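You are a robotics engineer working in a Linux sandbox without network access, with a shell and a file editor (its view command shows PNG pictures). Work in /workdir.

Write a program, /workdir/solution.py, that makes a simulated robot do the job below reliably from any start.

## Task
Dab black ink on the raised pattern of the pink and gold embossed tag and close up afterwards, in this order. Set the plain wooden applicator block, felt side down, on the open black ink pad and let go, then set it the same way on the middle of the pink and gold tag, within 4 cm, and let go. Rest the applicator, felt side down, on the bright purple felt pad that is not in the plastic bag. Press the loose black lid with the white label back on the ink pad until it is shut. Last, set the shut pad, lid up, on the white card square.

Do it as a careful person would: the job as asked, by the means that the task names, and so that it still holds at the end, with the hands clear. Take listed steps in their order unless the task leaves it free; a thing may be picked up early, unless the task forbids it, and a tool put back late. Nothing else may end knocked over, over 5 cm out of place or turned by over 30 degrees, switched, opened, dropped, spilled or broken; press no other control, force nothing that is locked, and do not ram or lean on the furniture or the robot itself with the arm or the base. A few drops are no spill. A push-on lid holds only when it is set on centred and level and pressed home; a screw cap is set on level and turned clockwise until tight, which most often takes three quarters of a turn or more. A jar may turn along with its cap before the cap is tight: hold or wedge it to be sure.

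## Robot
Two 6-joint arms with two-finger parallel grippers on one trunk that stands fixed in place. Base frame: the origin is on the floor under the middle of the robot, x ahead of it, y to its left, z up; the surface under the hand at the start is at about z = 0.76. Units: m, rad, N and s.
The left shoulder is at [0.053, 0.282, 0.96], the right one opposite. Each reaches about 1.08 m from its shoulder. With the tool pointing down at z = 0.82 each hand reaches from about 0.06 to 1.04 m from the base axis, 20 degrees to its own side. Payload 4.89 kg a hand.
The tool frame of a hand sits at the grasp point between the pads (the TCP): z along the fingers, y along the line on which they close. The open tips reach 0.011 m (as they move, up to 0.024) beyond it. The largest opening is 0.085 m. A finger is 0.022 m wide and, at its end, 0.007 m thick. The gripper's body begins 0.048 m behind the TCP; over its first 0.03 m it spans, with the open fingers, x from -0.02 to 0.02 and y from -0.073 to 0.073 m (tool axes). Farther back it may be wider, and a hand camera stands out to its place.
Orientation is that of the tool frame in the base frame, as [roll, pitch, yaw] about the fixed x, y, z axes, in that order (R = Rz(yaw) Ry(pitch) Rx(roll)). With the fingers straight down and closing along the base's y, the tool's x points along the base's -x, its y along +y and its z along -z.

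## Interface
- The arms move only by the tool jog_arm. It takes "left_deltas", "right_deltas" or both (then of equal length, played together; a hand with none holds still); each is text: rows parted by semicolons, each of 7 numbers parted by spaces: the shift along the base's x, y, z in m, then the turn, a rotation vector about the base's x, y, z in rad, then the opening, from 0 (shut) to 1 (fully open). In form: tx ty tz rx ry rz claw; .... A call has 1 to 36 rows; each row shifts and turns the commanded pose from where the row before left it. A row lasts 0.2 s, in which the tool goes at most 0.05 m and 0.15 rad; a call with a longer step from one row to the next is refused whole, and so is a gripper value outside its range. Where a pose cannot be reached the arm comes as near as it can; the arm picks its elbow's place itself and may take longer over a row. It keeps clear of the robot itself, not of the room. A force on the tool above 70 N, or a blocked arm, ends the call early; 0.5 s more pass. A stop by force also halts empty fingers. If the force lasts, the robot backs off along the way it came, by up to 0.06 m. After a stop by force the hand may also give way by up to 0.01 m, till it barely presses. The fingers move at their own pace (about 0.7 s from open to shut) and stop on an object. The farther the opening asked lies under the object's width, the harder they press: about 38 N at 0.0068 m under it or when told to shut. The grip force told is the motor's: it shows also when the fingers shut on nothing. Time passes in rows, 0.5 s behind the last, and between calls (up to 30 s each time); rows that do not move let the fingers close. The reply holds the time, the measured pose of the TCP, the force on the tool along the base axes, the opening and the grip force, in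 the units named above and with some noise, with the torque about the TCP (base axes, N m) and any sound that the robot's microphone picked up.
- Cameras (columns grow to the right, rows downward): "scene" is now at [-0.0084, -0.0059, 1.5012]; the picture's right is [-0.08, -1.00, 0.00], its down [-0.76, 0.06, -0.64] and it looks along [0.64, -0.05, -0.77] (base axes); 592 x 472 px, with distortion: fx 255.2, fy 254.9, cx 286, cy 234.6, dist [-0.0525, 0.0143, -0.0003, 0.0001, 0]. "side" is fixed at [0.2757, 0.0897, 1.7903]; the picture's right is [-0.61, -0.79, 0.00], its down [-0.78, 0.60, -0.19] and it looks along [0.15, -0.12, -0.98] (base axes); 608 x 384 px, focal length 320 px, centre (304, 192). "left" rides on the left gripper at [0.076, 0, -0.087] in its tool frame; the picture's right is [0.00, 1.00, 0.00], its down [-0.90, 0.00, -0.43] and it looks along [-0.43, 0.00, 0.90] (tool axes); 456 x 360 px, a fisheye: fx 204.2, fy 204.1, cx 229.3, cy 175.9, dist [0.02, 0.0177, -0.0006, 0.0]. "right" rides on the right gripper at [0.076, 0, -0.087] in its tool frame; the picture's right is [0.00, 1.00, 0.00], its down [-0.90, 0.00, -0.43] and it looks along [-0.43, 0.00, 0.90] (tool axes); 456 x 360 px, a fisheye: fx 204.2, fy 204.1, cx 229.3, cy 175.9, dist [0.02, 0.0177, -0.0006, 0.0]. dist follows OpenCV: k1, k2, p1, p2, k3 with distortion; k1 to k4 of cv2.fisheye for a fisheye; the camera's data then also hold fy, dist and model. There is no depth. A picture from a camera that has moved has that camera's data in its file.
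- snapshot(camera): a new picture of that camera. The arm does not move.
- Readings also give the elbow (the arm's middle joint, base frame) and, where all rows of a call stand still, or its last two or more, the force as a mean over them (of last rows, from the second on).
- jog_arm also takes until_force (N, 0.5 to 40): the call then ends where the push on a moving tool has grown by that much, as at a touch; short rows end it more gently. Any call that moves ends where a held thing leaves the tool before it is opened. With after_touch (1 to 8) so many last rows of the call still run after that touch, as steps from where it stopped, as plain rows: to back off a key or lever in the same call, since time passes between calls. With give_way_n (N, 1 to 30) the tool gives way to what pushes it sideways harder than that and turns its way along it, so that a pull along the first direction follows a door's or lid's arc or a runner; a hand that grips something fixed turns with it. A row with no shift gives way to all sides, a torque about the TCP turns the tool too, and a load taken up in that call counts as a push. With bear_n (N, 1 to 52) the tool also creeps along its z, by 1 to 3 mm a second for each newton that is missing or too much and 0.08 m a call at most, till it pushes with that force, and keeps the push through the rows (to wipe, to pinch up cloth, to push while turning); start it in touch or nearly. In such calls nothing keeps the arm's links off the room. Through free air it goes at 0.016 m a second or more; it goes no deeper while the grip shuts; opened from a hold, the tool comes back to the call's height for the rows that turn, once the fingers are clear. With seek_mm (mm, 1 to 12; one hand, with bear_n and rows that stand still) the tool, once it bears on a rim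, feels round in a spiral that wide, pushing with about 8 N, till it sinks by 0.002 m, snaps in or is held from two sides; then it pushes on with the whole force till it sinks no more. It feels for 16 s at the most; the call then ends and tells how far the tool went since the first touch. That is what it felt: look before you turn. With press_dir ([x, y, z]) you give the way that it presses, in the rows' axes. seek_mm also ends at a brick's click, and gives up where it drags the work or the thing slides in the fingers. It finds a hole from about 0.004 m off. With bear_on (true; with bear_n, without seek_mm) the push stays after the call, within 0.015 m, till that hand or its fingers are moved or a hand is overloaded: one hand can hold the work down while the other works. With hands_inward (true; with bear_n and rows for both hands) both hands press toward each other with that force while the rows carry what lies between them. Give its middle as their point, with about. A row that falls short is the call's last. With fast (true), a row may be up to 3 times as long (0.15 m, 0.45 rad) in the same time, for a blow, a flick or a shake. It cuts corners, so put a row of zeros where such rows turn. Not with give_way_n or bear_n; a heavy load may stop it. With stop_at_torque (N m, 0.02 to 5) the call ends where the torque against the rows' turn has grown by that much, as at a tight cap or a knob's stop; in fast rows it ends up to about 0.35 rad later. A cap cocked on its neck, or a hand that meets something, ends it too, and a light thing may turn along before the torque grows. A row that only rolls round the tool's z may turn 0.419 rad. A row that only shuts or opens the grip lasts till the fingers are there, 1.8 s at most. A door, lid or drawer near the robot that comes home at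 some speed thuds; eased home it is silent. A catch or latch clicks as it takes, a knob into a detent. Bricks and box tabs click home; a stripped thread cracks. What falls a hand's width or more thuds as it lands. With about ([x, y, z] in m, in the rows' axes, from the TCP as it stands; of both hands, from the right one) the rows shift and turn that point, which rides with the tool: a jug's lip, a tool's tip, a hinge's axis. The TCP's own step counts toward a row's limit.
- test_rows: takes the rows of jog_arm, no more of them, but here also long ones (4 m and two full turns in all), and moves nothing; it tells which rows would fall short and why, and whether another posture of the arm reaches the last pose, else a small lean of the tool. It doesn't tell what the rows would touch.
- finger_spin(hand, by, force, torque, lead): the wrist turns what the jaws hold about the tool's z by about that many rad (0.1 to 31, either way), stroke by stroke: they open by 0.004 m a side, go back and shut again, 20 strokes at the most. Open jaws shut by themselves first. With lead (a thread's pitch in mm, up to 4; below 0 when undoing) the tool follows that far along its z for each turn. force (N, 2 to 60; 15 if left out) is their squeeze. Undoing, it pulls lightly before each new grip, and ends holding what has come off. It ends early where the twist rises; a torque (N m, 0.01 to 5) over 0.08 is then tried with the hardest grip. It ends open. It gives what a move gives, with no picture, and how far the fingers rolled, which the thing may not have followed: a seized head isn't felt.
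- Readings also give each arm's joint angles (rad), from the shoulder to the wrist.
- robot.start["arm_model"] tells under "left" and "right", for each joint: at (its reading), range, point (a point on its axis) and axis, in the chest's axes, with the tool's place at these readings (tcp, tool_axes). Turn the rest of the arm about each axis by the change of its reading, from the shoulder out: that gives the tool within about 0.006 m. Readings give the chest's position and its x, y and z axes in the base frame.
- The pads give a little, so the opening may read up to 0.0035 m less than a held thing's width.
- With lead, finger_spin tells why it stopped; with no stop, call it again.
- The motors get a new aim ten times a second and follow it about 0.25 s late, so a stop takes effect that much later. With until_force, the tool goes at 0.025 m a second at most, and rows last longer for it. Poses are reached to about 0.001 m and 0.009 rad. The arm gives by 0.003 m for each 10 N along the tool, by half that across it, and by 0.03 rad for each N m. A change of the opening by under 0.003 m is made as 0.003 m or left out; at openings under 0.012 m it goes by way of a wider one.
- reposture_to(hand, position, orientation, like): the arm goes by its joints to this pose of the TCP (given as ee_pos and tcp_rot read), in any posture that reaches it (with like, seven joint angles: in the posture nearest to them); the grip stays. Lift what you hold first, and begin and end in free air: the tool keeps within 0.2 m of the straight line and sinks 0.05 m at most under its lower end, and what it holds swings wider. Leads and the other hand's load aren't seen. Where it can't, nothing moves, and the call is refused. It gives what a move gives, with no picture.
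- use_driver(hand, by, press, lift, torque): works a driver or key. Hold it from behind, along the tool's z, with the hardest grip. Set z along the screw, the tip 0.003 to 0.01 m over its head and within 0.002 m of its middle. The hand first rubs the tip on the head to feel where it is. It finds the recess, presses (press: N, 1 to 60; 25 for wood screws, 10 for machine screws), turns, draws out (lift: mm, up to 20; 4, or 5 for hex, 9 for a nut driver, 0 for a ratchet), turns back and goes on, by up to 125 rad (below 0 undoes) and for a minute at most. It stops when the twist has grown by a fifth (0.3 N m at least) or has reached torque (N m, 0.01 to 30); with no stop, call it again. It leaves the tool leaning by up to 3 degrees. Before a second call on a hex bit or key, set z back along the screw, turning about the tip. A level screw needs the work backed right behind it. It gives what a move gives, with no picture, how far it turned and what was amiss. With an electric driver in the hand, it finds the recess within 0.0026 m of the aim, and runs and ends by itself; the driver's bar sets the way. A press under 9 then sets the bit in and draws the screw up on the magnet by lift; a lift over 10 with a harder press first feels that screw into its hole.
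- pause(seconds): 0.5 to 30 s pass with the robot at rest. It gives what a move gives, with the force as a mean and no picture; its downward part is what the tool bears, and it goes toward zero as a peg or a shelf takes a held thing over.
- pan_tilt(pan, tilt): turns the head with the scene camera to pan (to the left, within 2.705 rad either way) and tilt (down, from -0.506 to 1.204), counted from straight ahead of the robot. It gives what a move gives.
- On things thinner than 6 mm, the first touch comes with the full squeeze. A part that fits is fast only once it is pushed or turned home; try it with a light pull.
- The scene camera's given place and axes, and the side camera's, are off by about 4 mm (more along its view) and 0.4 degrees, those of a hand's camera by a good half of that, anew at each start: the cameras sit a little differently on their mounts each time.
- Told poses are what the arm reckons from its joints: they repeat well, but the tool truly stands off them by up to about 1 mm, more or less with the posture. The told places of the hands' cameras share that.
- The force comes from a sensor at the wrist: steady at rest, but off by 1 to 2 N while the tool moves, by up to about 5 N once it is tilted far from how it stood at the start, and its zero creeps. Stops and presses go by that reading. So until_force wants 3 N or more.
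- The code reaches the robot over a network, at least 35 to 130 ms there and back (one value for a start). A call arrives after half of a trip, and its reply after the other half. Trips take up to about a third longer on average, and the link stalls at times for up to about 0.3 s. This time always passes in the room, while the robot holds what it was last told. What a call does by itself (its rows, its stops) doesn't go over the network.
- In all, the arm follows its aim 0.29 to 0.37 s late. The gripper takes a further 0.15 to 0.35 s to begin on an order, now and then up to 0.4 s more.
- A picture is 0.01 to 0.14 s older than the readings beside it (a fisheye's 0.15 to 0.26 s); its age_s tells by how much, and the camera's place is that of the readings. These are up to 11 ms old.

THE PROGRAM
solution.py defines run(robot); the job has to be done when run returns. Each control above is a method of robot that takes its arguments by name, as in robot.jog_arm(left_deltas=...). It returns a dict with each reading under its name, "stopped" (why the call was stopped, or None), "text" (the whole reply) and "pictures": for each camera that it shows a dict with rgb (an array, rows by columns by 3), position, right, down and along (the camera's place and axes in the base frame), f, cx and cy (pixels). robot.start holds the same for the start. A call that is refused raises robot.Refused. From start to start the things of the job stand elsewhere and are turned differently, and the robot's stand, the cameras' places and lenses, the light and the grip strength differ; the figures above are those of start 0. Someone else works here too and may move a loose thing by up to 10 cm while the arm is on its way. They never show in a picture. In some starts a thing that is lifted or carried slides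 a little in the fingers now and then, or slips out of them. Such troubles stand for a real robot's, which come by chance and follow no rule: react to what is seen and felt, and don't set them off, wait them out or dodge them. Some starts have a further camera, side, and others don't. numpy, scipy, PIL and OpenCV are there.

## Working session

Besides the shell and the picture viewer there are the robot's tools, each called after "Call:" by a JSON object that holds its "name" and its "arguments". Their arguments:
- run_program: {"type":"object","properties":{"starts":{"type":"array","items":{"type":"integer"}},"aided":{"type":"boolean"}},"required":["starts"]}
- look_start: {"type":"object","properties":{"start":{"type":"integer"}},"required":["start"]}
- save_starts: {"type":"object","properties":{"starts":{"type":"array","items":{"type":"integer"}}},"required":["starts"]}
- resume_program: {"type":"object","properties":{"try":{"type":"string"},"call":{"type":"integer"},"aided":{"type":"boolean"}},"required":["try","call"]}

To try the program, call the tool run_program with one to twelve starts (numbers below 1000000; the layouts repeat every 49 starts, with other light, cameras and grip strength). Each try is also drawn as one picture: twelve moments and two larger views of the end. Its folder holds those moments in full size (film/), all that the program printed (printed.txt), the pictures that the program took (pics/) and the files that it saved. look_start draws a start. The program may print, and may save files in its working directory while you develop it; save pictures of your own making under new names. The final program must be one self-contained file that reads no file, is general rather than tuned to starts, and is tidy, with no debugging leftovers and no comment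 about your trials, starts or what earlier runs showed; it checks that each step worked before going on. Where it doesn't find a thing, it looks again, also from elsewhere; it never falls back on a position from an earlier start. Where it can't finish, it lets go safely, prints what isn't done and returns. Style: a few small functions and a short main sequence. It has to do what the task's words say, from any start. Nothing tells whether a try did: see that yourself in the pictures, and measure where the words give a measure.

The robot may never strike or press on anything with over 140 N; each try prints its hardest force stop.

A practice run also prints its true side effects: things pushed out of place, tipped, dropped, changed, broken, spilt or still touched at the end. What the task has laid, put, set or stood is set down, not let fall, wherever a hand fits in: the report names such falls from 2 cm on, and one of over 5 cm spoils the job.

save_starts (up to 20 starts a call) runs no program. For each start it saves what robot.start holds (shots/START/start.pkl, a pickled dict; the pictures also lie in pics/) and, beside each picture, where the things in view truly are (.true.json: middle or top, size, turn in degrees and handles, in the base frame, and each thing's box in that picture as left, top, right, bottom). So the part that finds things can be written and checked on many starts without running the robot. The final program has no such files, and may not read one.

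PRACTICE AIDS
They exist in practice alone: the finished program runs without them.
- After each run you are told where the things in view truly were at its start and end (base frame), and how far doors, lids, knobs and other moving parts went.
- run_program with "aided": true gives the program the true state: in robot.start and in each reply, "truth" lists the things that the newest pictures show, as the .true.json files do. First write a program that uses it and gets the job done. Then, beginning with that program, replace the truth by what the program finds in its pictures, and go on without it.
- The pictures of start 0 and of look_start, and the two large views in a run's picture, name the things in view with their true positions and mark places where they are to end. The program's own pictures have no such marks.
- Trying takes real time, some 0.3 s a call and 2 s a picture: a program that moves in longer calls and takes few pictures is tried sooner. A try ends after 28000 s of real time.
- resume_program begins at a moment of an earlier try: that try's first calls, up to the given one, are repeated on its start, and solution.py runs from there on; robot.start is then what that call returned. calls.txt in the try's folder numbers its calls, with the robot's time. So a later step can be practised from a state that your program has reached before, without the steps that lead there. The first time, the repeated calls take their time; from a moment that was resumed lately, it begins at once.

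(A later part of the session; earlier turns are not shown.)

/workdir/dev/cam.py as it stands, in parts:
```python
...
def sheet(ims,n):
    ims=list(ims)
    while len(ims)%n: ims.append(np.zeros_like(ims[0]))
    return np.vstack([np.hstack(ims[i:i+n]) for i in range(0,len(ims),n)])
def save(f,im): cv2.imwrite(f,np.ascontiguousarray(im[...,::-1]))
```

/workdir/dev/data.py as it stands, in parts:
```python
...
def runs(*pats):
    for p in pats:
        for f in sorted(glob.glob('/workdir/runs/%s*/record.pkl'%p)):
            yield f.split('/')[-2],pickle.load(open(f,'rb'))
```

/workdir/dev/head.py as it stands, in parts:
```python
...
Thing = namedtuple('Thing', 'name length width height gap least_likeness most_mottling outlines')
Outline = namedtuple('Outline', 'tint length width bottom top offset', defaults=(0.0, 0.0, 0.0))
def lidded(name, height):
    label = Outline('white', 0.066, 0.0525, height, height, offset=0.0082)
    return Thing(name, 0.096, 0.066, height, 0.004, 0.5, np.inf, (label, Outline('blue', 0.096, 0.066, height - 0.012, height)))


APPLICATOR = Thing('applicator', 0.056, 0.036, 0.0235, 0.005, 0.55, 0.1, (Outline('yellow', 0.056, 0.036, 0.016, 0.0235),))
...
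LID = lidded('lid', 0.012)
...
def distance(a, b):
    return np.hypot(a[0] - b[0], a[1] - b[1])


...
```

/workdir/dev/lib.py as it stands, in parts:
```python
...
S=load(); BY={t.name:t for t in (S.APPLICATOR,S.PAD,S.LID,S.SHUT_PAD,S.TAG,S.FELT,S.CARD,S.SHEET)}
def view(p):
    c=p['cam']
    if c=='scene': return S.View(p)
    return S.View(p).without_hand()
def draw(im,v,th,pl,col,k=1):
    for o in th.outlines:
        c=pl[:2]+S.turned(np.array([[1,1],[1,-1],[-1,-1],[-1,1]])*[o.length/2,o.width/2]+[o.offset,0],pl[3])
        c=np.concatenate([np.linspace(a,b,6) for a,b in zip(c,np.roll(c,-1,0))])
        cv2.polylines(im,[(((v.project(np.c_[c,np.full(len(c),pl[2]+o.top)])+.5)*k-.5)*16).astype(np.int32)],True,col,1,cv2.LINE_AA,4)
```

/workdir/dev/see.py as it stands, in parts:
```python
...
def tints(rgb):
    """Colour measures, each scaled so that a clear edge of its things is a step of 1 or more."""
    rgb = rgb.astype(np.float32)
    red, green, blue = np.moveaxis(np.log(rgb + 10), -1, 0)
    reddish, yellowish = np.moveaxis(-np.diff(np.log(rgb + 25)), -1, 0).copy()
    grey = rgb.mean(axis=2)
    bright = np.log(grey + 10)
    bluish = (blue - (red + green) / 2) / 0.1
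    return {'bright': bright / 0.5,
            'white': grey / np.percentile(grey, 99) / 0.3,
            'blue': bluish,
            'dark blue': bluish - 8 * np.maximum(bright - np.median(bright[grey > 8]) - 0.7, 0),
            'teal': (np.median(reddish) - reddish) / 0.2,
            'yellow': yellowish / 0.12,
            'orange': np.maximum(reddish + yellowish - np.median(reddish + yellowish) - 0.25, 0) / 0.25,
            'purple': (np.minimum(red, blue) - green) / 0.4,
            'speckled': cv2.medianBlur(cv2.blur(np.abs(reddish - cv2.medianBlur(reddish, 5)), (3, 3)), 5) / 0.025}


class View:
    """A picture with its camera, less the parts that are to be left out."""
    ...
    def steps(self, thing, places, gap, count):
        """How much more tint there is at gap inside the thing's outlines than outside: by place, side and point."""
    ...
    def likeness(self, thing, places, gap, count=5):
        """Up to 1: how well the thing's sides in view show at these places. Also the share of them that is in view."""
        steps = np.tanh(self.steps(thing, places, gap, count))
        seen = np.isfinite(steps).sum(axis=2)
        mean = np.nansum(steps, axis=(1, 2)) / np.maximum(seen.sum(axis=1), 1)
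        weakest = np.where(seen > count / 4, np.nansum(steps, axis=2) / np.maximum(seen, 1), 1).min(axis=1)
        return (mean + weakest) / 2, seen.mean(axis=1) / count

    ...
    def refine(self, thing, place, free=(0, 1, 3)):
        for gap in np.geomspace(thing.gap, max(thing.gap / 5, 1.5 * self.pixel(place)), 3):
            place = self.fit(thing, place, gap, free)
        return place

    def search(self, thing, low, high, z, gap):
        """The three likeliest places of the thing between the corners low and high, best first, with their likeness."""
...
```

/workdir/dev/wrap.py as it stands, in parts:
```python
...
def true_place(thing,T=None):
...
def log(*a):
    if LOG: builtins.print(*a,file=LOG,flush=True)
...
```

```bash
cd /workdir/dev; cat lib.py; cat t_rec2.py; cat t_over4.py; ls ../runs | tail -8; grep -n "shut ink pad\|PRINT\|snap\|END" ../runs/023_start100/log.txt | cut -c1-220 | head -40
```

```text
import sys,pickle,time,types,warnings; sys.path.insert(0,'/workdir/dev')
from data import *
from cam import sheet,save
import cv2
from scipy.spatial.transform import Rotation
def load():
    src=''.join(open('/workdir/dev/'+f).read()+'\n' for f in ('head.py','see.py','motion.py','job.py','wrap.py'))
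    S=types.ModuleType('S'); exec(src,S.__dict__); return S
S=load(); BY={t.name:t for t in (S.APPLICATOR,S.PAD,S.LID,S.SHUT_PAD,S.TAG,S.FELT,S.CARD,S.SHEET)}
def view(p):
    c=p['cam']
    if c=='scene': return S.View(p)
    return S.View(p).without_hand()
def draw(im,v,th,pl,col,k=1):
    for o in th.outlines:
        c=pl[:2]+S.turned(np.array([[1,1],[1,-1],[-1,-1],[-1,1]])*[o.length/2,o.width/2]+[o.offset,0],pl[3])
        c=np.concatenate([np.linspace(a,b,6) for a,b in zip(c,np.roll(c,-1,0))])
        cv2.polylines(im,[(((v.project(np.c_[c,np.full(len(c),pl[2]+o.top)])+.5)*k-.5)*16).astype(np.int32)],True,col,1,cv2.LINE_AA,4)
from lib import *
from multiprocessing import Pool
np.set_printoptions(suppress=True,linewidth=160,precision=2)
TH=[BY[k] for k in sys.argv[1].split(',')]
def one(a):
    name,R=a; out=[]; seen=set()
    for r in R:
        p=r['pic']
        if r['fn']!='recognise' or p['n'] in seen: continue
        seen.add(p['n']); v=view(p); near=np.array(r['args'][0][:2]); ap=S.true_place(S.APPLICATOR,p['truth']); lid=S.true_place(S.LID,p['truth'])
        for th in TH:
            t=S.true_place(th,p['truth'])
            if t is None: continue
            z=t[2] if S.distance(t,near)<0.1 else .76
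            covered=th in(S.PAD,S.TAG,S.FELT,S.CARD) and any(o is not None and S.distance(o,t)<0.06 for o in (ap,lid))
            shut=S.distance(lid,S.true_place(S.PAD,p['truth']))<0.02
            if th is S.SHUT_PAD and not shut or th is S.LID and shut: continue
            got=False
            for sc,pl in v.search(th,near-.12,near+.12,z,th.gap):
                if sc<0.2: continue
                pl=v.refine(th,pl); d=S.distance(pl,t); ok=d<0.012 and not(th is S.PAD and shut); got|=ok
                if d<0.012 and covered and not (th is S.PAD and shut): continue
                out.append((th.name,name[9:],p['n'],ok,round(float(sc),2),round(float(v.mottling(th,pl)),2),round(S.distance(t,near)*1e3),round(d*1e3)))
            if not got and not covered and S.distance(t,near)<0.08: out.append((th.name,name[9:],p['n'],True,0,0,round(S.distance(t,near)*1e3),-1))
    return out
if __name__=='__main__':
  cv2.setNumThreads(0); A=sum(Pool(2).map(one,list(runs(*sys.argv[2:]))),[])
  for th in TH:
    T=[a[1:] for a in A if a[0]==th.name and a[3] and a[6]<80]; F=[a[1:] for a in A if a[0]==th.name and not a[3]]
    f=lambda L:' '.join('%s:%d(%.2f m%.2f n%d d%d)'%(a[0],a[1],*a[3:]) for a in L[:5])
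    print(th.name,len(T),th.least_likeness,th.most_mottling,'\n  weak true',f(sorted(T,key=lambda a:a[3])),'\n  mottled true',f(sorted(T,key=lambda a:-a[4])[:2]),'\n  false plain',f(sorted([a for a in F if a[4]<th.most_mottling],key=lambda a:-a[3])),'\n  false strong',f(sorted([a for a in F if a[3]>th.least_likeness and a[4]>=th.most_mottling],key=lambda a:a[4])))
from t_col import *
import collections
TH=[BY[k] for k in sys.argv[1].split(',')]
def one(a):
    name,p=a; out=[]; off=S.true_place(S.SHEET,p['truth'])[:2]-(0.698,0.125)
    for th in TH:
        t=S.true_place(th,p['truth'])
        if t is None or (S.NAMES[th.name] not in p['shown'] and th is not S.LID): continue
        t2=th._replace(outlines=[th.outlines[0]._replace(tint='orange')]) if th is S.APPLICATOR else th
        F=S.View(p).without_press().search(t2,(0.25,-0.45),(1.1,0.52),S.TABLE,th.width/7)
        out+=[(th.name,name,i,sc,S.distance(pl,t),pl[:2]-off) for i,(sc,pl) in enumerate(F)]
    return out
if __name__=='__main__':
    cv2.setNumThreads(0); D=overviews(*sys.argv[2:]); A=sum(Pool(2).map(one,D),[])
    for th in sorted({a[0] for a in A}):
      B=[a for a in A if a[0]==th]; T=[a for a in B if a[4]<0.03]; F=sorted([a for a in B if a[4]>=0.03],key=lambda a:-a[3])
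      print(th,'miss',{a[1] for a in B}-{a[1] for a in T},'of',len({a[1] for a in B}),'ranks',[(a[1],a[2]) for a in T if a[2]],'true',np.round(np.percentile([a[3] for a in T],[0,10,50]),2),'false',np.round([a[3] for a in F[:4]],2),'err',np.round(np.percentile([a[4]*1e3 for a in T],[50,90,100])))
      print('    ',collections.Counter(tuple((np.round(a[5]/0.1)*0.1).round(2).tolist()) for a in F).most_common(12))
    ims=[]
    for n,p in D[:6]:
        v=S.View(p).without_press(); im=p['rgb'].copy(); cv2.drawContours(im,cv2.findContours(v.hidden,cv2.RETR_LIST,cv2.CHAIN_APPROX_NONE)[0],-1,(0,255,0),1); ims.append(im[100:400,50:550])
    save('a.png',sheet(ims,3))
021_start80
021_start87
021_start88
021_start90
022_start66
023_start100
023_start71
023_start98
4:4 snapshot {'camera': 'scene'}
8:6 snapshot {'camera': 'left'}
13:9 snapshot {'camera': 'right'}
18:12 snapshot {'camera': 'left'}
50:26 snapshot {'camera': 'left'}
59:32 snapshot {'camera': 'left'}
64:34 snapshot {'camera': 'left'}
69:37 snapshot {'camera': 'right'}
78:42 snapshot {'camera': 'right'}
87:48 snapshot {'camera': 'right'}
93:51 snapshot {'camera': 'left'}
97:53 snapshot {'camera': 'left'}
105:PRINT Could not rest the applicator on the purple felt: stopped in row 7 (left hand): the held thing left the tool; the commanded pose is now the measured one
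110:62 snapshot {'camera': 'scene'}
114:64 snapshot {'camera': 'left'}
118:66 snapshot {'camera': 'left'}
126:71 snapshot {'camera': 'left'}
135:77 snapshot {'camera': 'left'}
141:80 snapshot {'camera': 'right'}
145:82 snapshot {'camera': 'right'}
148:84 snapshot {'camera': 'right'}
157:89 snapshot {'camera': 'right'}
164:92 r 35 25 t 236.7 [0.613, -0.161, 0.782] [39.5  0.3] [0.9, -0.3, -0.6] 0.066 heard: snap stopped in row 30 (right hand): the force on the tool changed by as much as was asked; the commanded pose now lies on the row'
170:96 snapshot {'camera': 'right'}
171:   recognise shut ink pad [0.6133, -0.1644, 0.76, 3.8274] true [0.613, -0.161, 0.76, -2.461] err 3.5 mm 0.3 deg 1.3s
174:98 snapshot {'camera': 'right'}
176:   PLAN shut ink pad card right 0.066 [ 0.613 -0.164  0.789  0.686  0.   ] [ 0.446 -0.212  0.791  0.14   0.   ] 3.14 None 0.3s
178:100 snapshot {'camera': 'right'}
179:   recognise shut ink pad [0.6132, -0.1647, 0.76, 3.8261] true [0.613, -0.161, 0.76, -2.461] err 3.7 mm 0.2 deg 1.2s
180:   PLAN shut ink pad card right 0.066 [ 0.613 -0.165  0.789  0.685  0.   ] [ 0.446 -0.212  0.791  0.14   0.   ] 3.14 None 0.0s
187:105 snapshot {'camera': 'right'}
198:111 snapshot {'camera': 'right'}
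199:   recognise shut ink pad None true [0.446, -0.21, 0.762, -3.002]  1.4s
201:PRINT Could not set the ink pad on the card: the shut ink pad is not on the card
204:114 snapshot {'camera': 'scene'}
208:116 snapshot {'camera': 'left'}
210:   candidates shut ink pad [[0.817, 0.5178, 0.76, 2.091], [0.9822, -0.158, 0.76, 2.092], [0.4374, -0.2152, 0.76, 3.2755]] true [0.446, -0.21, 0.762, -3.002] err 816.8 mm -68.2 deg 1.1s
212:118 snapshot {'camera': 'left'}
213:   recognise shut ink pad None true [0.446, -0.21, 0.762, -3.002]  1.4s
215:120 snapshot {'camera': 'left'}
```

```bash
cd /workdir/dev; for r in 023_start98 023_start71; do echo $r; grep -n "shut ink pad\|PRINT\|a snap\|snaps\|END" ../runs/$r/log.txt | cut -c1-200 | head -24; done
```

```text
023_start98
4:4 snapshot {'camera': 'scene'}
8:6 snapshot {'camera': 'left'}
13:9 snapshot {'camera': 'right'}
17:11 snapshot {'camera': 'right'}
35:23 snapshot {'camera': 'right'}
44:29 snapshot {'camera': 'right'}
50:32 snapshot {'camera': 'left'}
54:34 snapshot {'camera': 'left'}
62:39 snapshot {'camera': 'left'}
71:45 snapshot {'camera': 'left'}
76:47 snapshot {'camera': 'left'}
80:49 snapshot {'camera': 'left'}
88:54 snapshot {'camera': 'left'}
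97:60 snapshot {'camera': 'left'}
103:63 snapshot {'camera': 'right'}
107:65 snapshot {'camera': 'right'}
110:67 snapshot {'camera': 'right'}
118:72 snapshot {'camera': 'right'}
129:79 snapshot {'camera': 'right'}
130:   recognise shut ink pad [0.629, -0.1987, 0.76, 2.9573] true [0.628, -0.2, 0.76, 2.967] err 1.7 mm -0.6 deg 1.1s
133:81 snapshot {'camera': 'right'}
135:   PLAN shut ink pad card right 0.066 [ 0.629 -0.199  0.789 -0.184  0.   ] [ 0.388 -0.216  0.791  0.602  0.   ] 3.14 None 0.3s
137:83 snapshot {'camera': 'right'}
138:   recognise shut ink pad [0.6292, -0.1994, 0.76, 2.9584] true [0.628, -0.2, 0.76, 2.967] err 1.3 mm -0.5 deg 1.1s
023_start71
4:4 snapshot {'camera': 'scene'}
8:6 snapshot {'camera': 'left'}
13:9 snapshot {'camera': 'right'}
18:12 snapshot {'camera': 'left'}
42:24 snapshot {'camera': 'left'}
51:30 snapshot {'camera': 'left'}
56:32 snapshot {'camera': 'left'}
61:35 snapshot {'camera': 'right'}
69:40 snapshot {'camera': 'right'}
78:46 snapshot {'camera': 'right'}
84:49 snapshot {'camera': 'left'}
88:51 snapshot {'camera': 'left'}
96:56 snapshot {'camera': 'left'}
105:62 snapshot {'camera': 'left'}
110:64 snapshot {'camera': 'left'}
115:67 snapshot {'camera': 'right'}
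118:69 snapshot {'camera': 'right'}
126:74 snapshot {'camera': 'right'}
137:81 snapshot {'camera': 'right'}
138:   recognise shut ink pad [0.6968, -0.1902, 0.76, 3.412] true [0.696, -0.191, 0.76, -2.862] err 1.2 mm -0.5 deg 1.1s
141:83 snapshot {'camera': 'right'}
143:   PLAN shut ink pad card right 0.066 [ 0.697 -0.19   0.789  0.27   0.   ] [ 0.503 -0.194  0.791  0.398  0.   ] 1.57 None 0.3s
145:85 snapshot {'camera': 'right'}
146:   recognise shut ink pad [0.6966, -0.1902, 0.76, 3.4115] true [0.696, -0.191, 0.76, -2.862] err 1.0 mm -0.5 deg 1.2s
```

```bash
cd /workdir/dev; cat data.py; cat > t_shut.py <<'E'
from lib import *
np.set_printoptions(suppress=True,linewidth=160,precision=2)
ims=[]
for name,R in runs(*sys.argv[1:]):
    seen=set()
    for r in R:
        p=r['pic']
        if r['fn']!='recognise' or p['n'] in seen: continue
        t=S.true_place(S.SHUT_PAD,p['truth']); lid=S.true_place(S.LID,p['truth']); card=S.true_place(S.CARD,p['truth'])
        if t is None or card is None or S.distance(t,lid)>0.02 or S.distance(t,card)>0.03 or S.distance(t,r['args'][0])>0.05: continue
        seen.add(p['n']); v=view(p)
        c=[(v.likeness(S.SHUT_PAD,q[None],0.004,12)[0][0],q) for q in (t,t+[0,0,0,np.pi])]; q=max(c,key=lambda a:a[0])[1]
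        st=np.nanmean(np.tanh(v.steps(S.SHUT_PAD,q[None],0.004,12))[0],axis=1)
        print(name,p['n'],round(max(a[0] for a in c),2),st)
        im=cv2.resize(p['rgb'],None,fx=2,fy=2,interpolation=cv2.INTER_CUBIC); draw(im,v,S.SHUT_PAD,q,(0,255,0),2); ims.append(im[30:430,230:690]); break
save('a.png',sheet(ims[:12],4))
E
python3 t_shut.py 021 022 023 2>&1 | tail -20
```

```text
import pickle,glob,numpy as np
def runs(*pats):
    for p in pats:
        for f in sorted(glob.glob('/workdir/runs/%s*/record.pkl'%p)):
            yield f.split('/')[-2],pickle.load(open(f,'rb'))
/workdir/dev/t_shut.py:13: RuntimeWarning: Mean of empty slice
  st=np.nanmean(np.tanh(v.steps(S.SHUT_PAD,q[None],0.004,12))[0],axis=1)
021_start128 85 0.39 [0.96 0.94 0.96 0.42 0.72 0.27  nan 0.15]
021_start61 93 0.27 [ 0.94  0.59  0.98  0.66  0.81  0.01   nan -0.03]
021_start66 86 0.12 [ 0.78  0.91  0.8   0.96   nan -0.39  0.58  0.76]
021_start69 94 0.7 [0.95 0.97 0.92 0.93 0.77 0.68  nan 0.57]
021_start75 97 0.74 [0.97 0.98 0.98 0.95 0.93 0.82  nan 0.59]
021_start80 105 0.51 [0.71 0.84 0.9  0.49 0.51 0.53  nan 0.39]
021_start87 91 0.5 [0.95 0.97 0.97 0.74 0.81 0.73  nan 0.23]
021_start88 85 0.36 [0.95 0.95 0.98 0.78 0.9  0.53  nan 0.  ]
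023_start100 111 0.18 [ 0.82  0.9   0.94  0.64  0.82  0.71   nan -0.28]
023_start71 114 0.25 [ 0.9   0.97  0.98  0.9   0.85  0.89  0.78 -0.25]
023_start98 94 0.68 [0.97 0.98 0.99 0.89 0.92 0.82  nan 0.5 ]
```

View /workdir/dev/a.png

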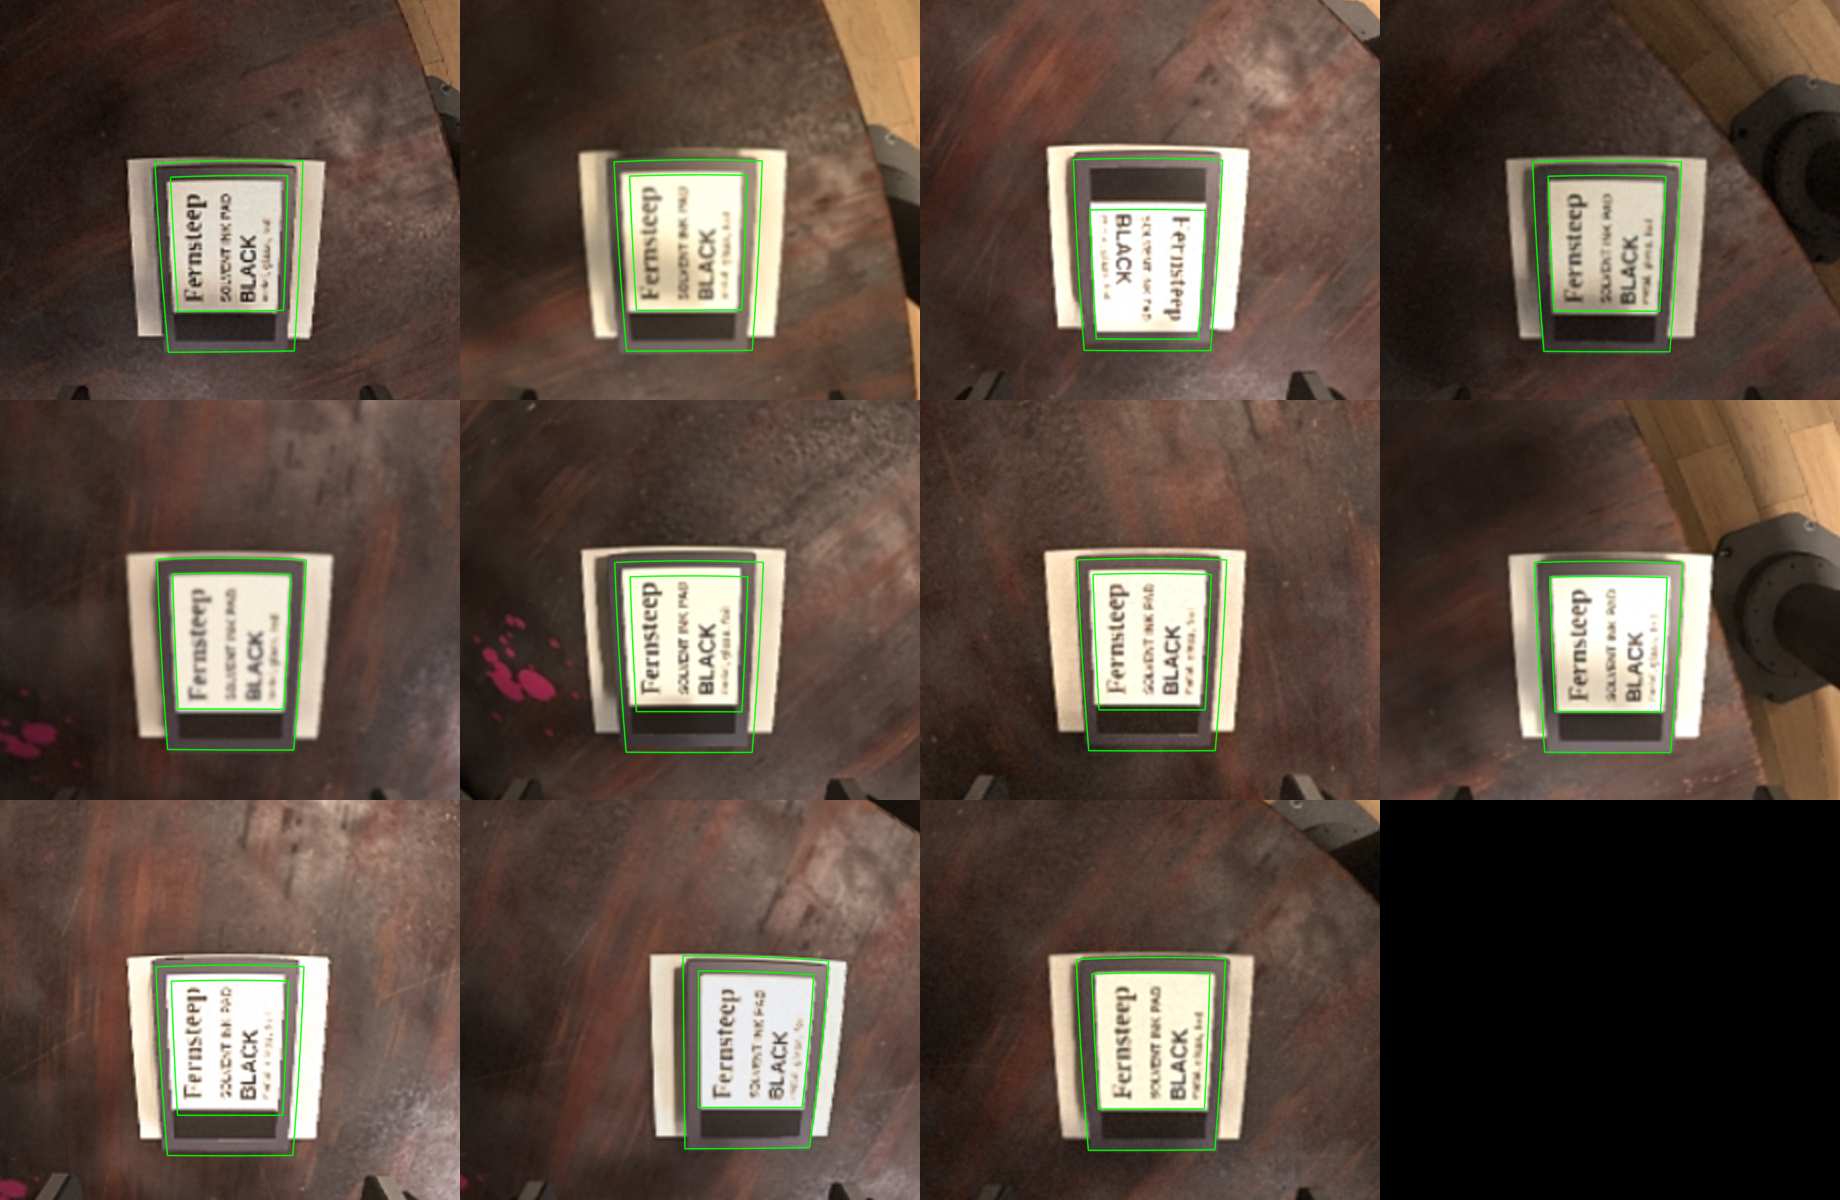

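```bash
cd /workdir/dev; cat > t_shut2.py <<'E'
from lib import *
from multiprocessing import Pool
np.set_printoptions(suppress=True,linewidth=160,precision=2)
t0=S.tints
def tints(rgb):
    d=t0(rgb); d['dark']=-d['bright']*2; return d
S.tints=tints
def variants(th):
    lab,blue=th.outlines; h=th.height
    band=S.Outline('dark',0.0165,0.0525,h,h,-0.033)
    return {'blue':th,'band':th._replace(outlines=(lab,band)),'dblue':th._replace(outlines=(lab,blue._replace(tint='dark blue')))}
def one(a):
    name,R=a; out=[]; seen=set()
    for r in R:
        p=r['pic']
        if r['fn']!='recognise' or p['n'] in seen: continue
        seen.add(p['n']); near=np.array(r['args'][0][:2]); lid=S.true_place(S.LID,p['truth']); pad=S.true_place(S.PAD,p['truth']); card=S.true_place(S.CARD,p['truth'])
        if pad is None: continue
        shut=S.distance(lid,pad)<0.02; th=S.SHUT_PAD if shut else S.LID; t=pad if shut else lid
        if S.distance(t,near)>0.08 and p['n']%3: continue
        v=view(p); z=t[2] if S.distance(t,near)<0.1 else .76
        for k,tv in variants(th).items():
            got=False
            for sc,pl in v.search(tv,near-.12,near+.12,z,th.gap):
                if sc<0.2: continue
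                pl=v.refine(tv,pl); d=S.distance(pl,t); ok=d<0.012
                if ok and got: continue
                got|=ok
                out.append((k,th.name,name[9:],p['n'],ok,round(float(sc),2),round(S.distance(t,near)*1e3),round(d*1e3,1)))
            if not got and S.distance(t,near)<0.08: out.append((k,th.name,name[9:],p['n'],True,0,round(S.distance(t,near)*1e3),-1))
    return out
if __name__=='__main__':
  cv2.setNumThreads(0); A=sum(Pool(2).map(one,list(runs(*sys.argv[1:]))),[])
  for k in ('blue','band','dblue'):
   for n in ('lid','shut ink pad'):
    T=[a[2:] for a in A if a[:2]==(k,n) and a[4] and a[6]<80]; F=[a[2:] for a in A if a[:2]==(k,n) and not a[4]]
    f=lambda L:' '.join('%s:%d(%.2f n%d d%d)'%(a[0],a[1],*a[3:]) for a in L[:5])
    print(k,n,len(T),'err',np.percentile([a[5] for a in T],[50,90,100]),'\n  weak true',f(sorted(T,key=lambda a:a[3])),'\n  false',f(sorted(F,key=lambda a:-a[3])))
E
time python3 t_shut2.py 021 022 023 2>&1 | tail -20
```

```text
blue lid 34 err [1.75 4.4  5.7 ] 
  weak true 71:94(0.00 n9 d-1) 71:96(0.00 n40 d-1) 71:101(0.00 n40 d-1) 71:113(0.00 n35 d-1) 71:115(0.00 n35 d-1) 
  false 90:30(0.46 n207 d208) 88:27(0.40 n272 d268) 87:33(0.38 n207 d208) 128:27(0.32 n260 d257) 71:96(0.32 n40 d14)
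blue shut ink pad 64 err [ 1.9   3.77 10.6 ] 
  weak true 100:111(0.00 n3 d-1) 100:123(0.00 n10 d-1) 100:197(0.00 n10 d-1) 100:203(0.00 n5 d-1) 100:242(0.00 n6 d-1) 
  false 100:162(0.36 n101 d22) 100:203(0.34 n5 d21) 100:242(0.31 n6 d17) 88:72(0.30 n204 d212) 87:78(0.29 n283 d292)
band lid 34 err [ 2.6   4.85 11.8 ] 
  weak true 71:126(0.31 n35 d11) 71:96(0.43 n40 d3) 71:101(0.45 n40 d3) 71:94(0.47 n9 d6) 71:113(0.52 n35 d3) 
  false 75:21(0.49 n303 d302) 88:27(0.40 n272 d274) 90:30(0.40 n207 d200) 100:66(0.40 n176 d258) 66:21(0.39 n194 d192)
band shut ink pad 64 err [2.05 3.77 5.5 ] 
  weak true 87:80(0.00 n0 d-1) 71:122(0.80 n10 d1) 71:161(0.81 n8 d2) 100:123(0.83 n10 d3) 100:197(0.83 n10 d3) 
  false 87:80(0.93 n0 d17) 100:135(0.40 n134 d21) 100:162(0.40 n101 d25) 100:222(0.39 n537 d541) 100:285(0.39 n134 d21)
dblue lid 34 err [1.75 4.4  5.7 ] 
  weak true 71:94(0.00 n9 d-1) 71:96(0.00 n40 d-1) 71:101(0.00 n40 d-1) 71:113(0.00 n35 d-1) 71:115(0.00 n35 d-1) 
  false 90:30(0.45 n207 d208) 88:27(0.40 n272 d268) 87:33(0.38 n207 d208) 128:27(0.32 n260 d257) 66:21(0.28 n194 d191)
dblue shut ink pad 64 err [2.65 3.77 5.4 ] 
  weak true 88:85(0.73 n1 d1) 75:86(0.74 n0 d1) 90:146(0.74 n5 d2) 61:93(0.75 n1 d3) 75:82(0.76 n1 d1) 
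  false 100:162(0.33 n101 d22) 100:192(0.32 n817 d890) 100:120(0.24 n539 d552) 100:270(0.24 n538 d555) 100:285(0.24 n134 d20)
real	5m1.705s
user	7m59.992s
sys	0m1.495s
```

```bash
cd /workdir/dev; cat t_lid2.py; echo; python3 t_lid2.py 2>&1 | tail -12; python3 - <<'E'
import re
h=open('head.py').read()
h=h.replace("""    label = Outline('white', 0.066, 0.0525, height, height, offset=0.0082)
    return Thing(name, 0.096, 0.066, height, 0.004, 0.5, np.inf, (label, Outline('blue', 0.096, 0.066, height - 0.012, height)))
""","""    label = Outline('white', 0.066, 0.0525, height, height, offset=0.0082)
    frame = Outline('dark blue', 0.096, 0.066, height - 0.012, height)
    return Thing(name, 0.096, 0.066, height, 0.004, 0.55, np.inf, (label, frame))
""")
open('head.py','w').write(h)
s=open('see.py').read()
s=s.replace("""            'blue': bluish,
""","")
open('see.py','w').write(s)
E
python3 t_lid2.py 2>&1 | tail -12
```

```text
from lib import *
np.set_printoptions(suppress=True,linewidth=160,precision=2)
rng=np.random.default_rng(0); nz=lambda:np.r_[rng.uniform(-.003,.003,2),0,rng.uniform(-.02,.02)]
T0=S.tints
def tints(rgb):
    t=T0(rgb); t['grey']=-t['blue']; t['dark']=-t['bright']*4; return t
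S.tints=tints
O=S.Outline
PADS={'now':S.PAD,'blue':S.PAD._replace(outlines=(O('blue',.096,.066,0,.008),)),
 'blue+foam':S.PAD._replace(outlines=(O('blue',.096,.066,0,.008),O('grey',.078,.048,.016,.016))),
 'foam':S.PAD._replace(outlines=(O('grey',.078,.048,.016,.016),))}
X={k:[] for k in PADS}
for name,R in runs(*sys.argv[1:]):
    i=next((i for i,r in enumerate(R) if r['fn']=='confirm' and r['thing']=='lid'),None)
    if i is None: continue
    r=R[i]; p=r['pic']; t=R[i+1]['true']; cp=r['true']
    c=S.in_fingers(p,S.LID,cp+nz()); v=view(p); v.hide(S.LID,c); h=np.arctan2(p['along'][1],p['along'][0]); line=name[9:].rjust(4)+' %d dz%5.1f yl%5.2f'%(np.cos(c[3]-h)>0,(c[2]-cp[2])*1e3,np.degrees(S.wrap(c[3]-cp[3],np.pi)))
    for k,th in PADS.items():
        g=S.refine(v,th,t+nz()); e=np.r_[S.turned((c-cp)[:2]-(g-t)[:2],-h)*1e3,np.degrees(S.wrap(g[3]-t[3],np.pi))]; X[k].append(e); line+=' | %5.2f %5.2f %5.2f'%tuple(e)
    print(line)
for k in X: print(k,np.mean(X[k],0),np.std(X[k],0))

numpy/_core/_methods.py:144: RuntimeWarning: invalid value encountered in scalar divide
  ret = ret.dtype.type(ret / rcount)
numpy/_core/_methods.py:222: RuntimeWarning: Degrees of freedom <= 0 for slice
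  ret = _var(a, axis=axis, dtype=dtype, out=out, ddof=ddof,
numpy/_core/_methods.py:180: RuntimeWarning: invalid value encountered in divide
  arrmean = um.true_divide(arrmean, div, out=arrmean,
numpy/_core/_methods.py:214: RuntimeWarning: invalid value encountered in scalar divide
  ret = ret.dtype.type(ret / rcount)
now nan nan
blue nan nan
blue+foam nan nan
foam nan nan
numpy/_core/_methods.py:144: RuntimeWarning: invalid value encountered in scalar divide
  ret = ret.dtype.type(ret / rcount)
numpy/_core/_methods.py:222: RuntimeWarning: Degrees of freedom <= 0 for slice
  ret = _var(a, axis=axis, dtype=dtype, out=out, ddof=ddof,
numpy/_core/_methods.py:180: RuntimeWarning: invalid value encountered in divide
  arrmean = um.true_divide(arrmean, div, out=arrmean,
numpy/_core/_methods.py:214: RuntimeWarning: invalid value encountered in scalar divide
  ret = ret.dtype.type(ret / rcount)
now nan nan
blue nan nan
blue+foam nan nan
foam nan nan
```

```bash
cd /workdir/dev; for r in 023_start98 023_start100 023_start71; do echo $r; grep -n " 25 t \|lid_in_fingers\|confirm\|recognise lid\|recognise ink pad \[" ../runs/$r/log.txt | cut -c1-170 | head -14; done
```

```text
023_start98
14:   recognise ink pad [0.6261, -0.1986, 0.76, 2.9626] true [0.627, -0.2, 0.76, 2.967] err 1.6 mm -0.3 deg 0.2s
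36:   confirm ink pad [0.6274, -0.1988, 0.76, 2.9626] true [0.627, -0.2, 0.76, 2.967] err 1.3 mm -0.3 deg 0.0s
63:   confirm tag [0.3195, 0.1541, 0.76, 0.8496] true [0.319, 0.15, 0.76, 3.979] err 4.1 mm 0.7 deg 0.1s
89:   confirm purple felt [0.8679, 0.1248, 0.76, 2.2464] true [0.866, 0.124, 0.76, -0.842] err 2.1 mm -3.0 deg 0.1s
104:   recognise lid [0.4189, 0.0012, 0.76, 4.7031] true [0.42, 0.0, 0.76, -1.571] err 1.7 mm -0.5 deg 1.2s
108:   recognise ink pad [0.6272, -0.1985, 0.76, 2.9621] true [0.627, -0.2, 0.76, 2.967] err 1.5 mm -0.3 deg 0.3s
111:   recognise lid [0.4178, 0.0002, 0.76, 4.7104] true [0.42, 0.0, 0.76, -1.571] err 2.2 mm -0.1 deg 1.2s
119:   lid_in_fingers lid [0.6518, -0.2022, 0.7979, 2.9582] true [0.652, -0.203, 0.794, 2.967] err 0.9 mm -0.5 deg 0.1s
120:   confirm ink pad [0.6273, -0.1993, 0.76, 2.9621] true [0.627, -0.2, 0.76, 2.967] err 0.8 mm -0.3 deg 0.0s
125:75 r 35 25 t 193.6 [0.6286, -0.2001, 0.7885] [-10.2   0.1] [0.3, 0.1, 2.0] 0.066 heard: snap stopped in row 20 (right hand): the force on the tool changed by as much 
147:   confirm card [0.3873, -0.2163, 0.76, 0.6021] true [0.389, -0.217, 0.76, -0.96] err 1.9 mm -0.5 deg 0.0s
023_start100
14:   recognise ink pad [0.6116, -0.1637, 0.76, 0.687] true [0.613, -0.16, 0.76, -2.461] err 3.9 mm 0.4 deg 0.2s
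51:   confirm ink pad [0.611, -0.1632, 0.76, 0.687] true [0.613, -0.16, 0.76, -2.461] err 3.8 mm 0.4 deg 0.0s
79:   confirm tag [0.3095, 0.175, 0.76, 2.0412] true [0.31, 0.179, 0.76, -1.1] err 4.0 mm -0.0 deg 0.1s
127:   confirm purple felt [0.8667, 0.1201, 0.76, 2.2555] true [0.866, 0.124, 0.76, -0.842] err 4.0 mm -2.5 deg 0.1s
142:   recognise lid [0.4211, -0.0041, 0.76, 4.7089] true [0.42, 0.0, 0.76, -1.571] err 4.3 mm -0.2 deg 1.2s
146:   recognise ink pad [0.6127, -0.1637, 0.76, 0.6824] true [0.613, -0.16, 0.76, -2.461] err 3.7 mm 0.1 deg 0.2s
149:   recognise lid [0.4235, -0.0027, 0.76, 4.7098] true [0.42, 0.0, 0.76, -1.571] err 4.4 mm -0.1 deg 1.0s
158:   lid_in_fingers lid [0.633, -0.15, 0.7955, 3.8164] true [0.634, -0.147, 0.794, -2.461] err 3.1 mm -0.3 deg 0.1s
159:   confirm ink pad [0.6126, -0.1637, 0.76, 0.6824] true [0.613, -0.16, 0.76, -2.461] err 3.7 mm 0.1 deg 0.0s
164:92 r 35 25 t 236.7 [0.613, -0.161, 0.782] [39.5  0.3] [0.9, -0.3, -0.6] 0.066 heard: snap stopped in row 30 (right hand): the force on the tool changed by as much as 
188:   confirm card [0.443, -0.2106, 0.76, 0.1397] true [0.447, -0.208, 0.76, -3.002] err 4.8 mm 0.0 deg 0.0s
023_start71
14:   recognise ink pad [0.6963, -0.192, 0.76, 0.2743] true [0.696, -0.193, 0.76, -2.862] err 1.0 mm -0.3 deg 0.2s
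43:   confirm ink pad [0.6946, -0.1966, 0.76, 0.2743] true [0.696, -0.193, 0.76, -2.862] err 3.9 mm -0.3 deg 0.0s
70:   confirm tag [0.4744, 0.2173, 0.76, 1.1416] true [0.474, 0.215, 0.76, 4.276] err 2.3 mm 0.4 deg 0.1s
97:   confirm purple felt [0.9679, 0.1211, 0.76, 2.2577] true [0.966, 0.124, 0.76, -0.842] err 3.5 mm -2.4 deg 0.0s
111:   recognise lid [0.5201, -0.0006, 0.76, 4.7108] true [0.52, 0.0, 0.76, -1.571] err 0.6 mm -0.1 deg 1.0s
116:   recognise ink pad [0.696, -0.192, 0.76, 0.2748] true [0.696, -0.193, 0.76, -2.862] err 1.0 mm -0.3 deg 0.2s
119:   recognise lid [0.5196, 0.0007, 0.76, 4.7099] true [0.52, 0.0, 0.76, -1.571] err 0.8 mm -0.1 deg 1.2s
127:   lid_in_fingers lid [0.7207, -0.1848, 0.7936, 3.4126] true [0.719, -0.186, 0.795, -2.862] err 2.1 mm -0.5 deg 0.1s
128:   confirm ink pad [0.6977, -0.1913, 0.76, 0.2748] true [0.696, -0.193, 0.76, -2.862] err 2.4 mm -0.3 deg 0.0s
133:77 r 35 25 t 203.1 [0.6976, -0.1911, 0.7888] [15.8  0.2] [1.6, 0.1, 2.1] 0.066 heard: snap stopped in row 21 (right hand): the force on the tool changed by as much as
186:   confirm card [0.5023, -0.1939, 0.76, 1.9689] true [0.502, -0.195, 0.76, 0.401] err 1.1 mm -0.2 deg 0.0s
```

```bash
cd /workdir/dev; cat > t_lid3.py <<'E'
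from lib import *
np.set_printoptions(suppress=True,linewidth=160,precision=2)
t0=S.tints
def tints(rgb):
    d=t0(rgb); r,g,b=np.moveaxis(np.log(rgb.astype(np.float32)+10),-1,0); d['blue']=(b-(r+g)/2)/0.1; return d
S.tints=tints
old=S.LID._replace(outlines=(S.LID.outlines[0],S.LID.outlines[1]._replace(tint='blue')))
for name,R in runs(*sys.argv[1:]):
    for r in R:
        if r['fn']=='lid_in_fingers' or (r['fn']=='confirm' and r['thing']=='lid'):
            v=S.View(r['pic']); e=r['args'][0]
            a=v.refine(old,e,free=(0,1,2,3)); b=v.refine(S.LID,e,free=(0,1,2,3))
            print(name,r['pic']['n'],(b-a)*[1e3,1e3,1e3,57.3],(b-e)*[1e3,1e3,1e3,57.3])
E
python3 t_lid3.py 021 022 023
```

```text
021_start128 63 [-0.01 -0.   -0.02 -0.  ] [ 0.2  -4.01 -3.48 -0.32]
021_start61 71 [-0.02 -0.01  0.05 -0.01] [-0.88 -2.38  6.57  0.05]
021_start66 63 [ 0.   -0.01 -0.01  0.02] [-5.57 -0.32  2.29 -0.11]
021_start69 72 [-0.    0.    0.    0.02] [ 2.38  0.28 -0.66  0.18]
021_start71 72 [-0.02 -0.01  0.05 -0.02] [ 1.6   0.78 -3.96 -0.14]
021_start75 75 [ 0.44 -0.33  0.68 -0.47] [-0.1   0.32  3.91 -0.48]
021_start80 71 [-0.1   0.03  0.09  0.04] [-3.47 -2.83  1.02  0.43]
021_start87 68 [ 0.01 -0.01 -0.01  0.01] [ 0.77 -0.28  0.01 -0.2 ]
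021_start88 63 [ 0.01 -0.   -0.01  0.  ] [-0.08  0.61  2.05  0.23]
021_start90 105 [-0.    0.    0.    0.02] [-0.78  1.45  1.89 -0.08]
021_start90 125 [ 0.    0.   -0.   -0.01] [-0.94  2.57 10.49  0.52]
023_start100 89 [0.   0.   0.01 0.01] [ 0.96 -2.    0.55 -0.43]
023_start71 74 [-0.04 -0.    0.08  0.02] [ 0.55  0.45 -1.36 -0.19]
023_start98 72 [ 0.02 -0.01 -0.05 -0.01] [ 0.04  0.8   2.85 -0.24]
```

```bash
cd /workdir/dev; ./build.sh dev; cat build.sh; cat lg.sh
```

```text
#!/bin/bash
# usage: build.sh truth|dev|final
cd /workdir
case $1 in
 truth) cat dev/head.py dev/see_truth.py dev/motion.py dev/job.py dev/wrap.py > solution.py;;
 dev) cat dev/head.py dev/see.py dev/motion.py dev/job.py dev/wrap.py > solution.py;;
 final) cat dev/head.py dev/see.py dev/motion.py dev/job.py > solution.py;;
esac
python3 -m py_compile solution.py
#!/bin/bash
# lg.sh run pattern before after
grep -v "snapshot\|candidates\|pan_tilt" /workdir/runs/$1/log.txt | sed 's/stopped in row/STOP/; s/the force on the tool changed.*/force/; s/; the commanded.*//; s/wooden ink //; s/None None/-/g; s/ 0\.0s$//' | cut -c1-${W:-165} | grep -B$3 -A$4 -m${M:-9} "$2"
```

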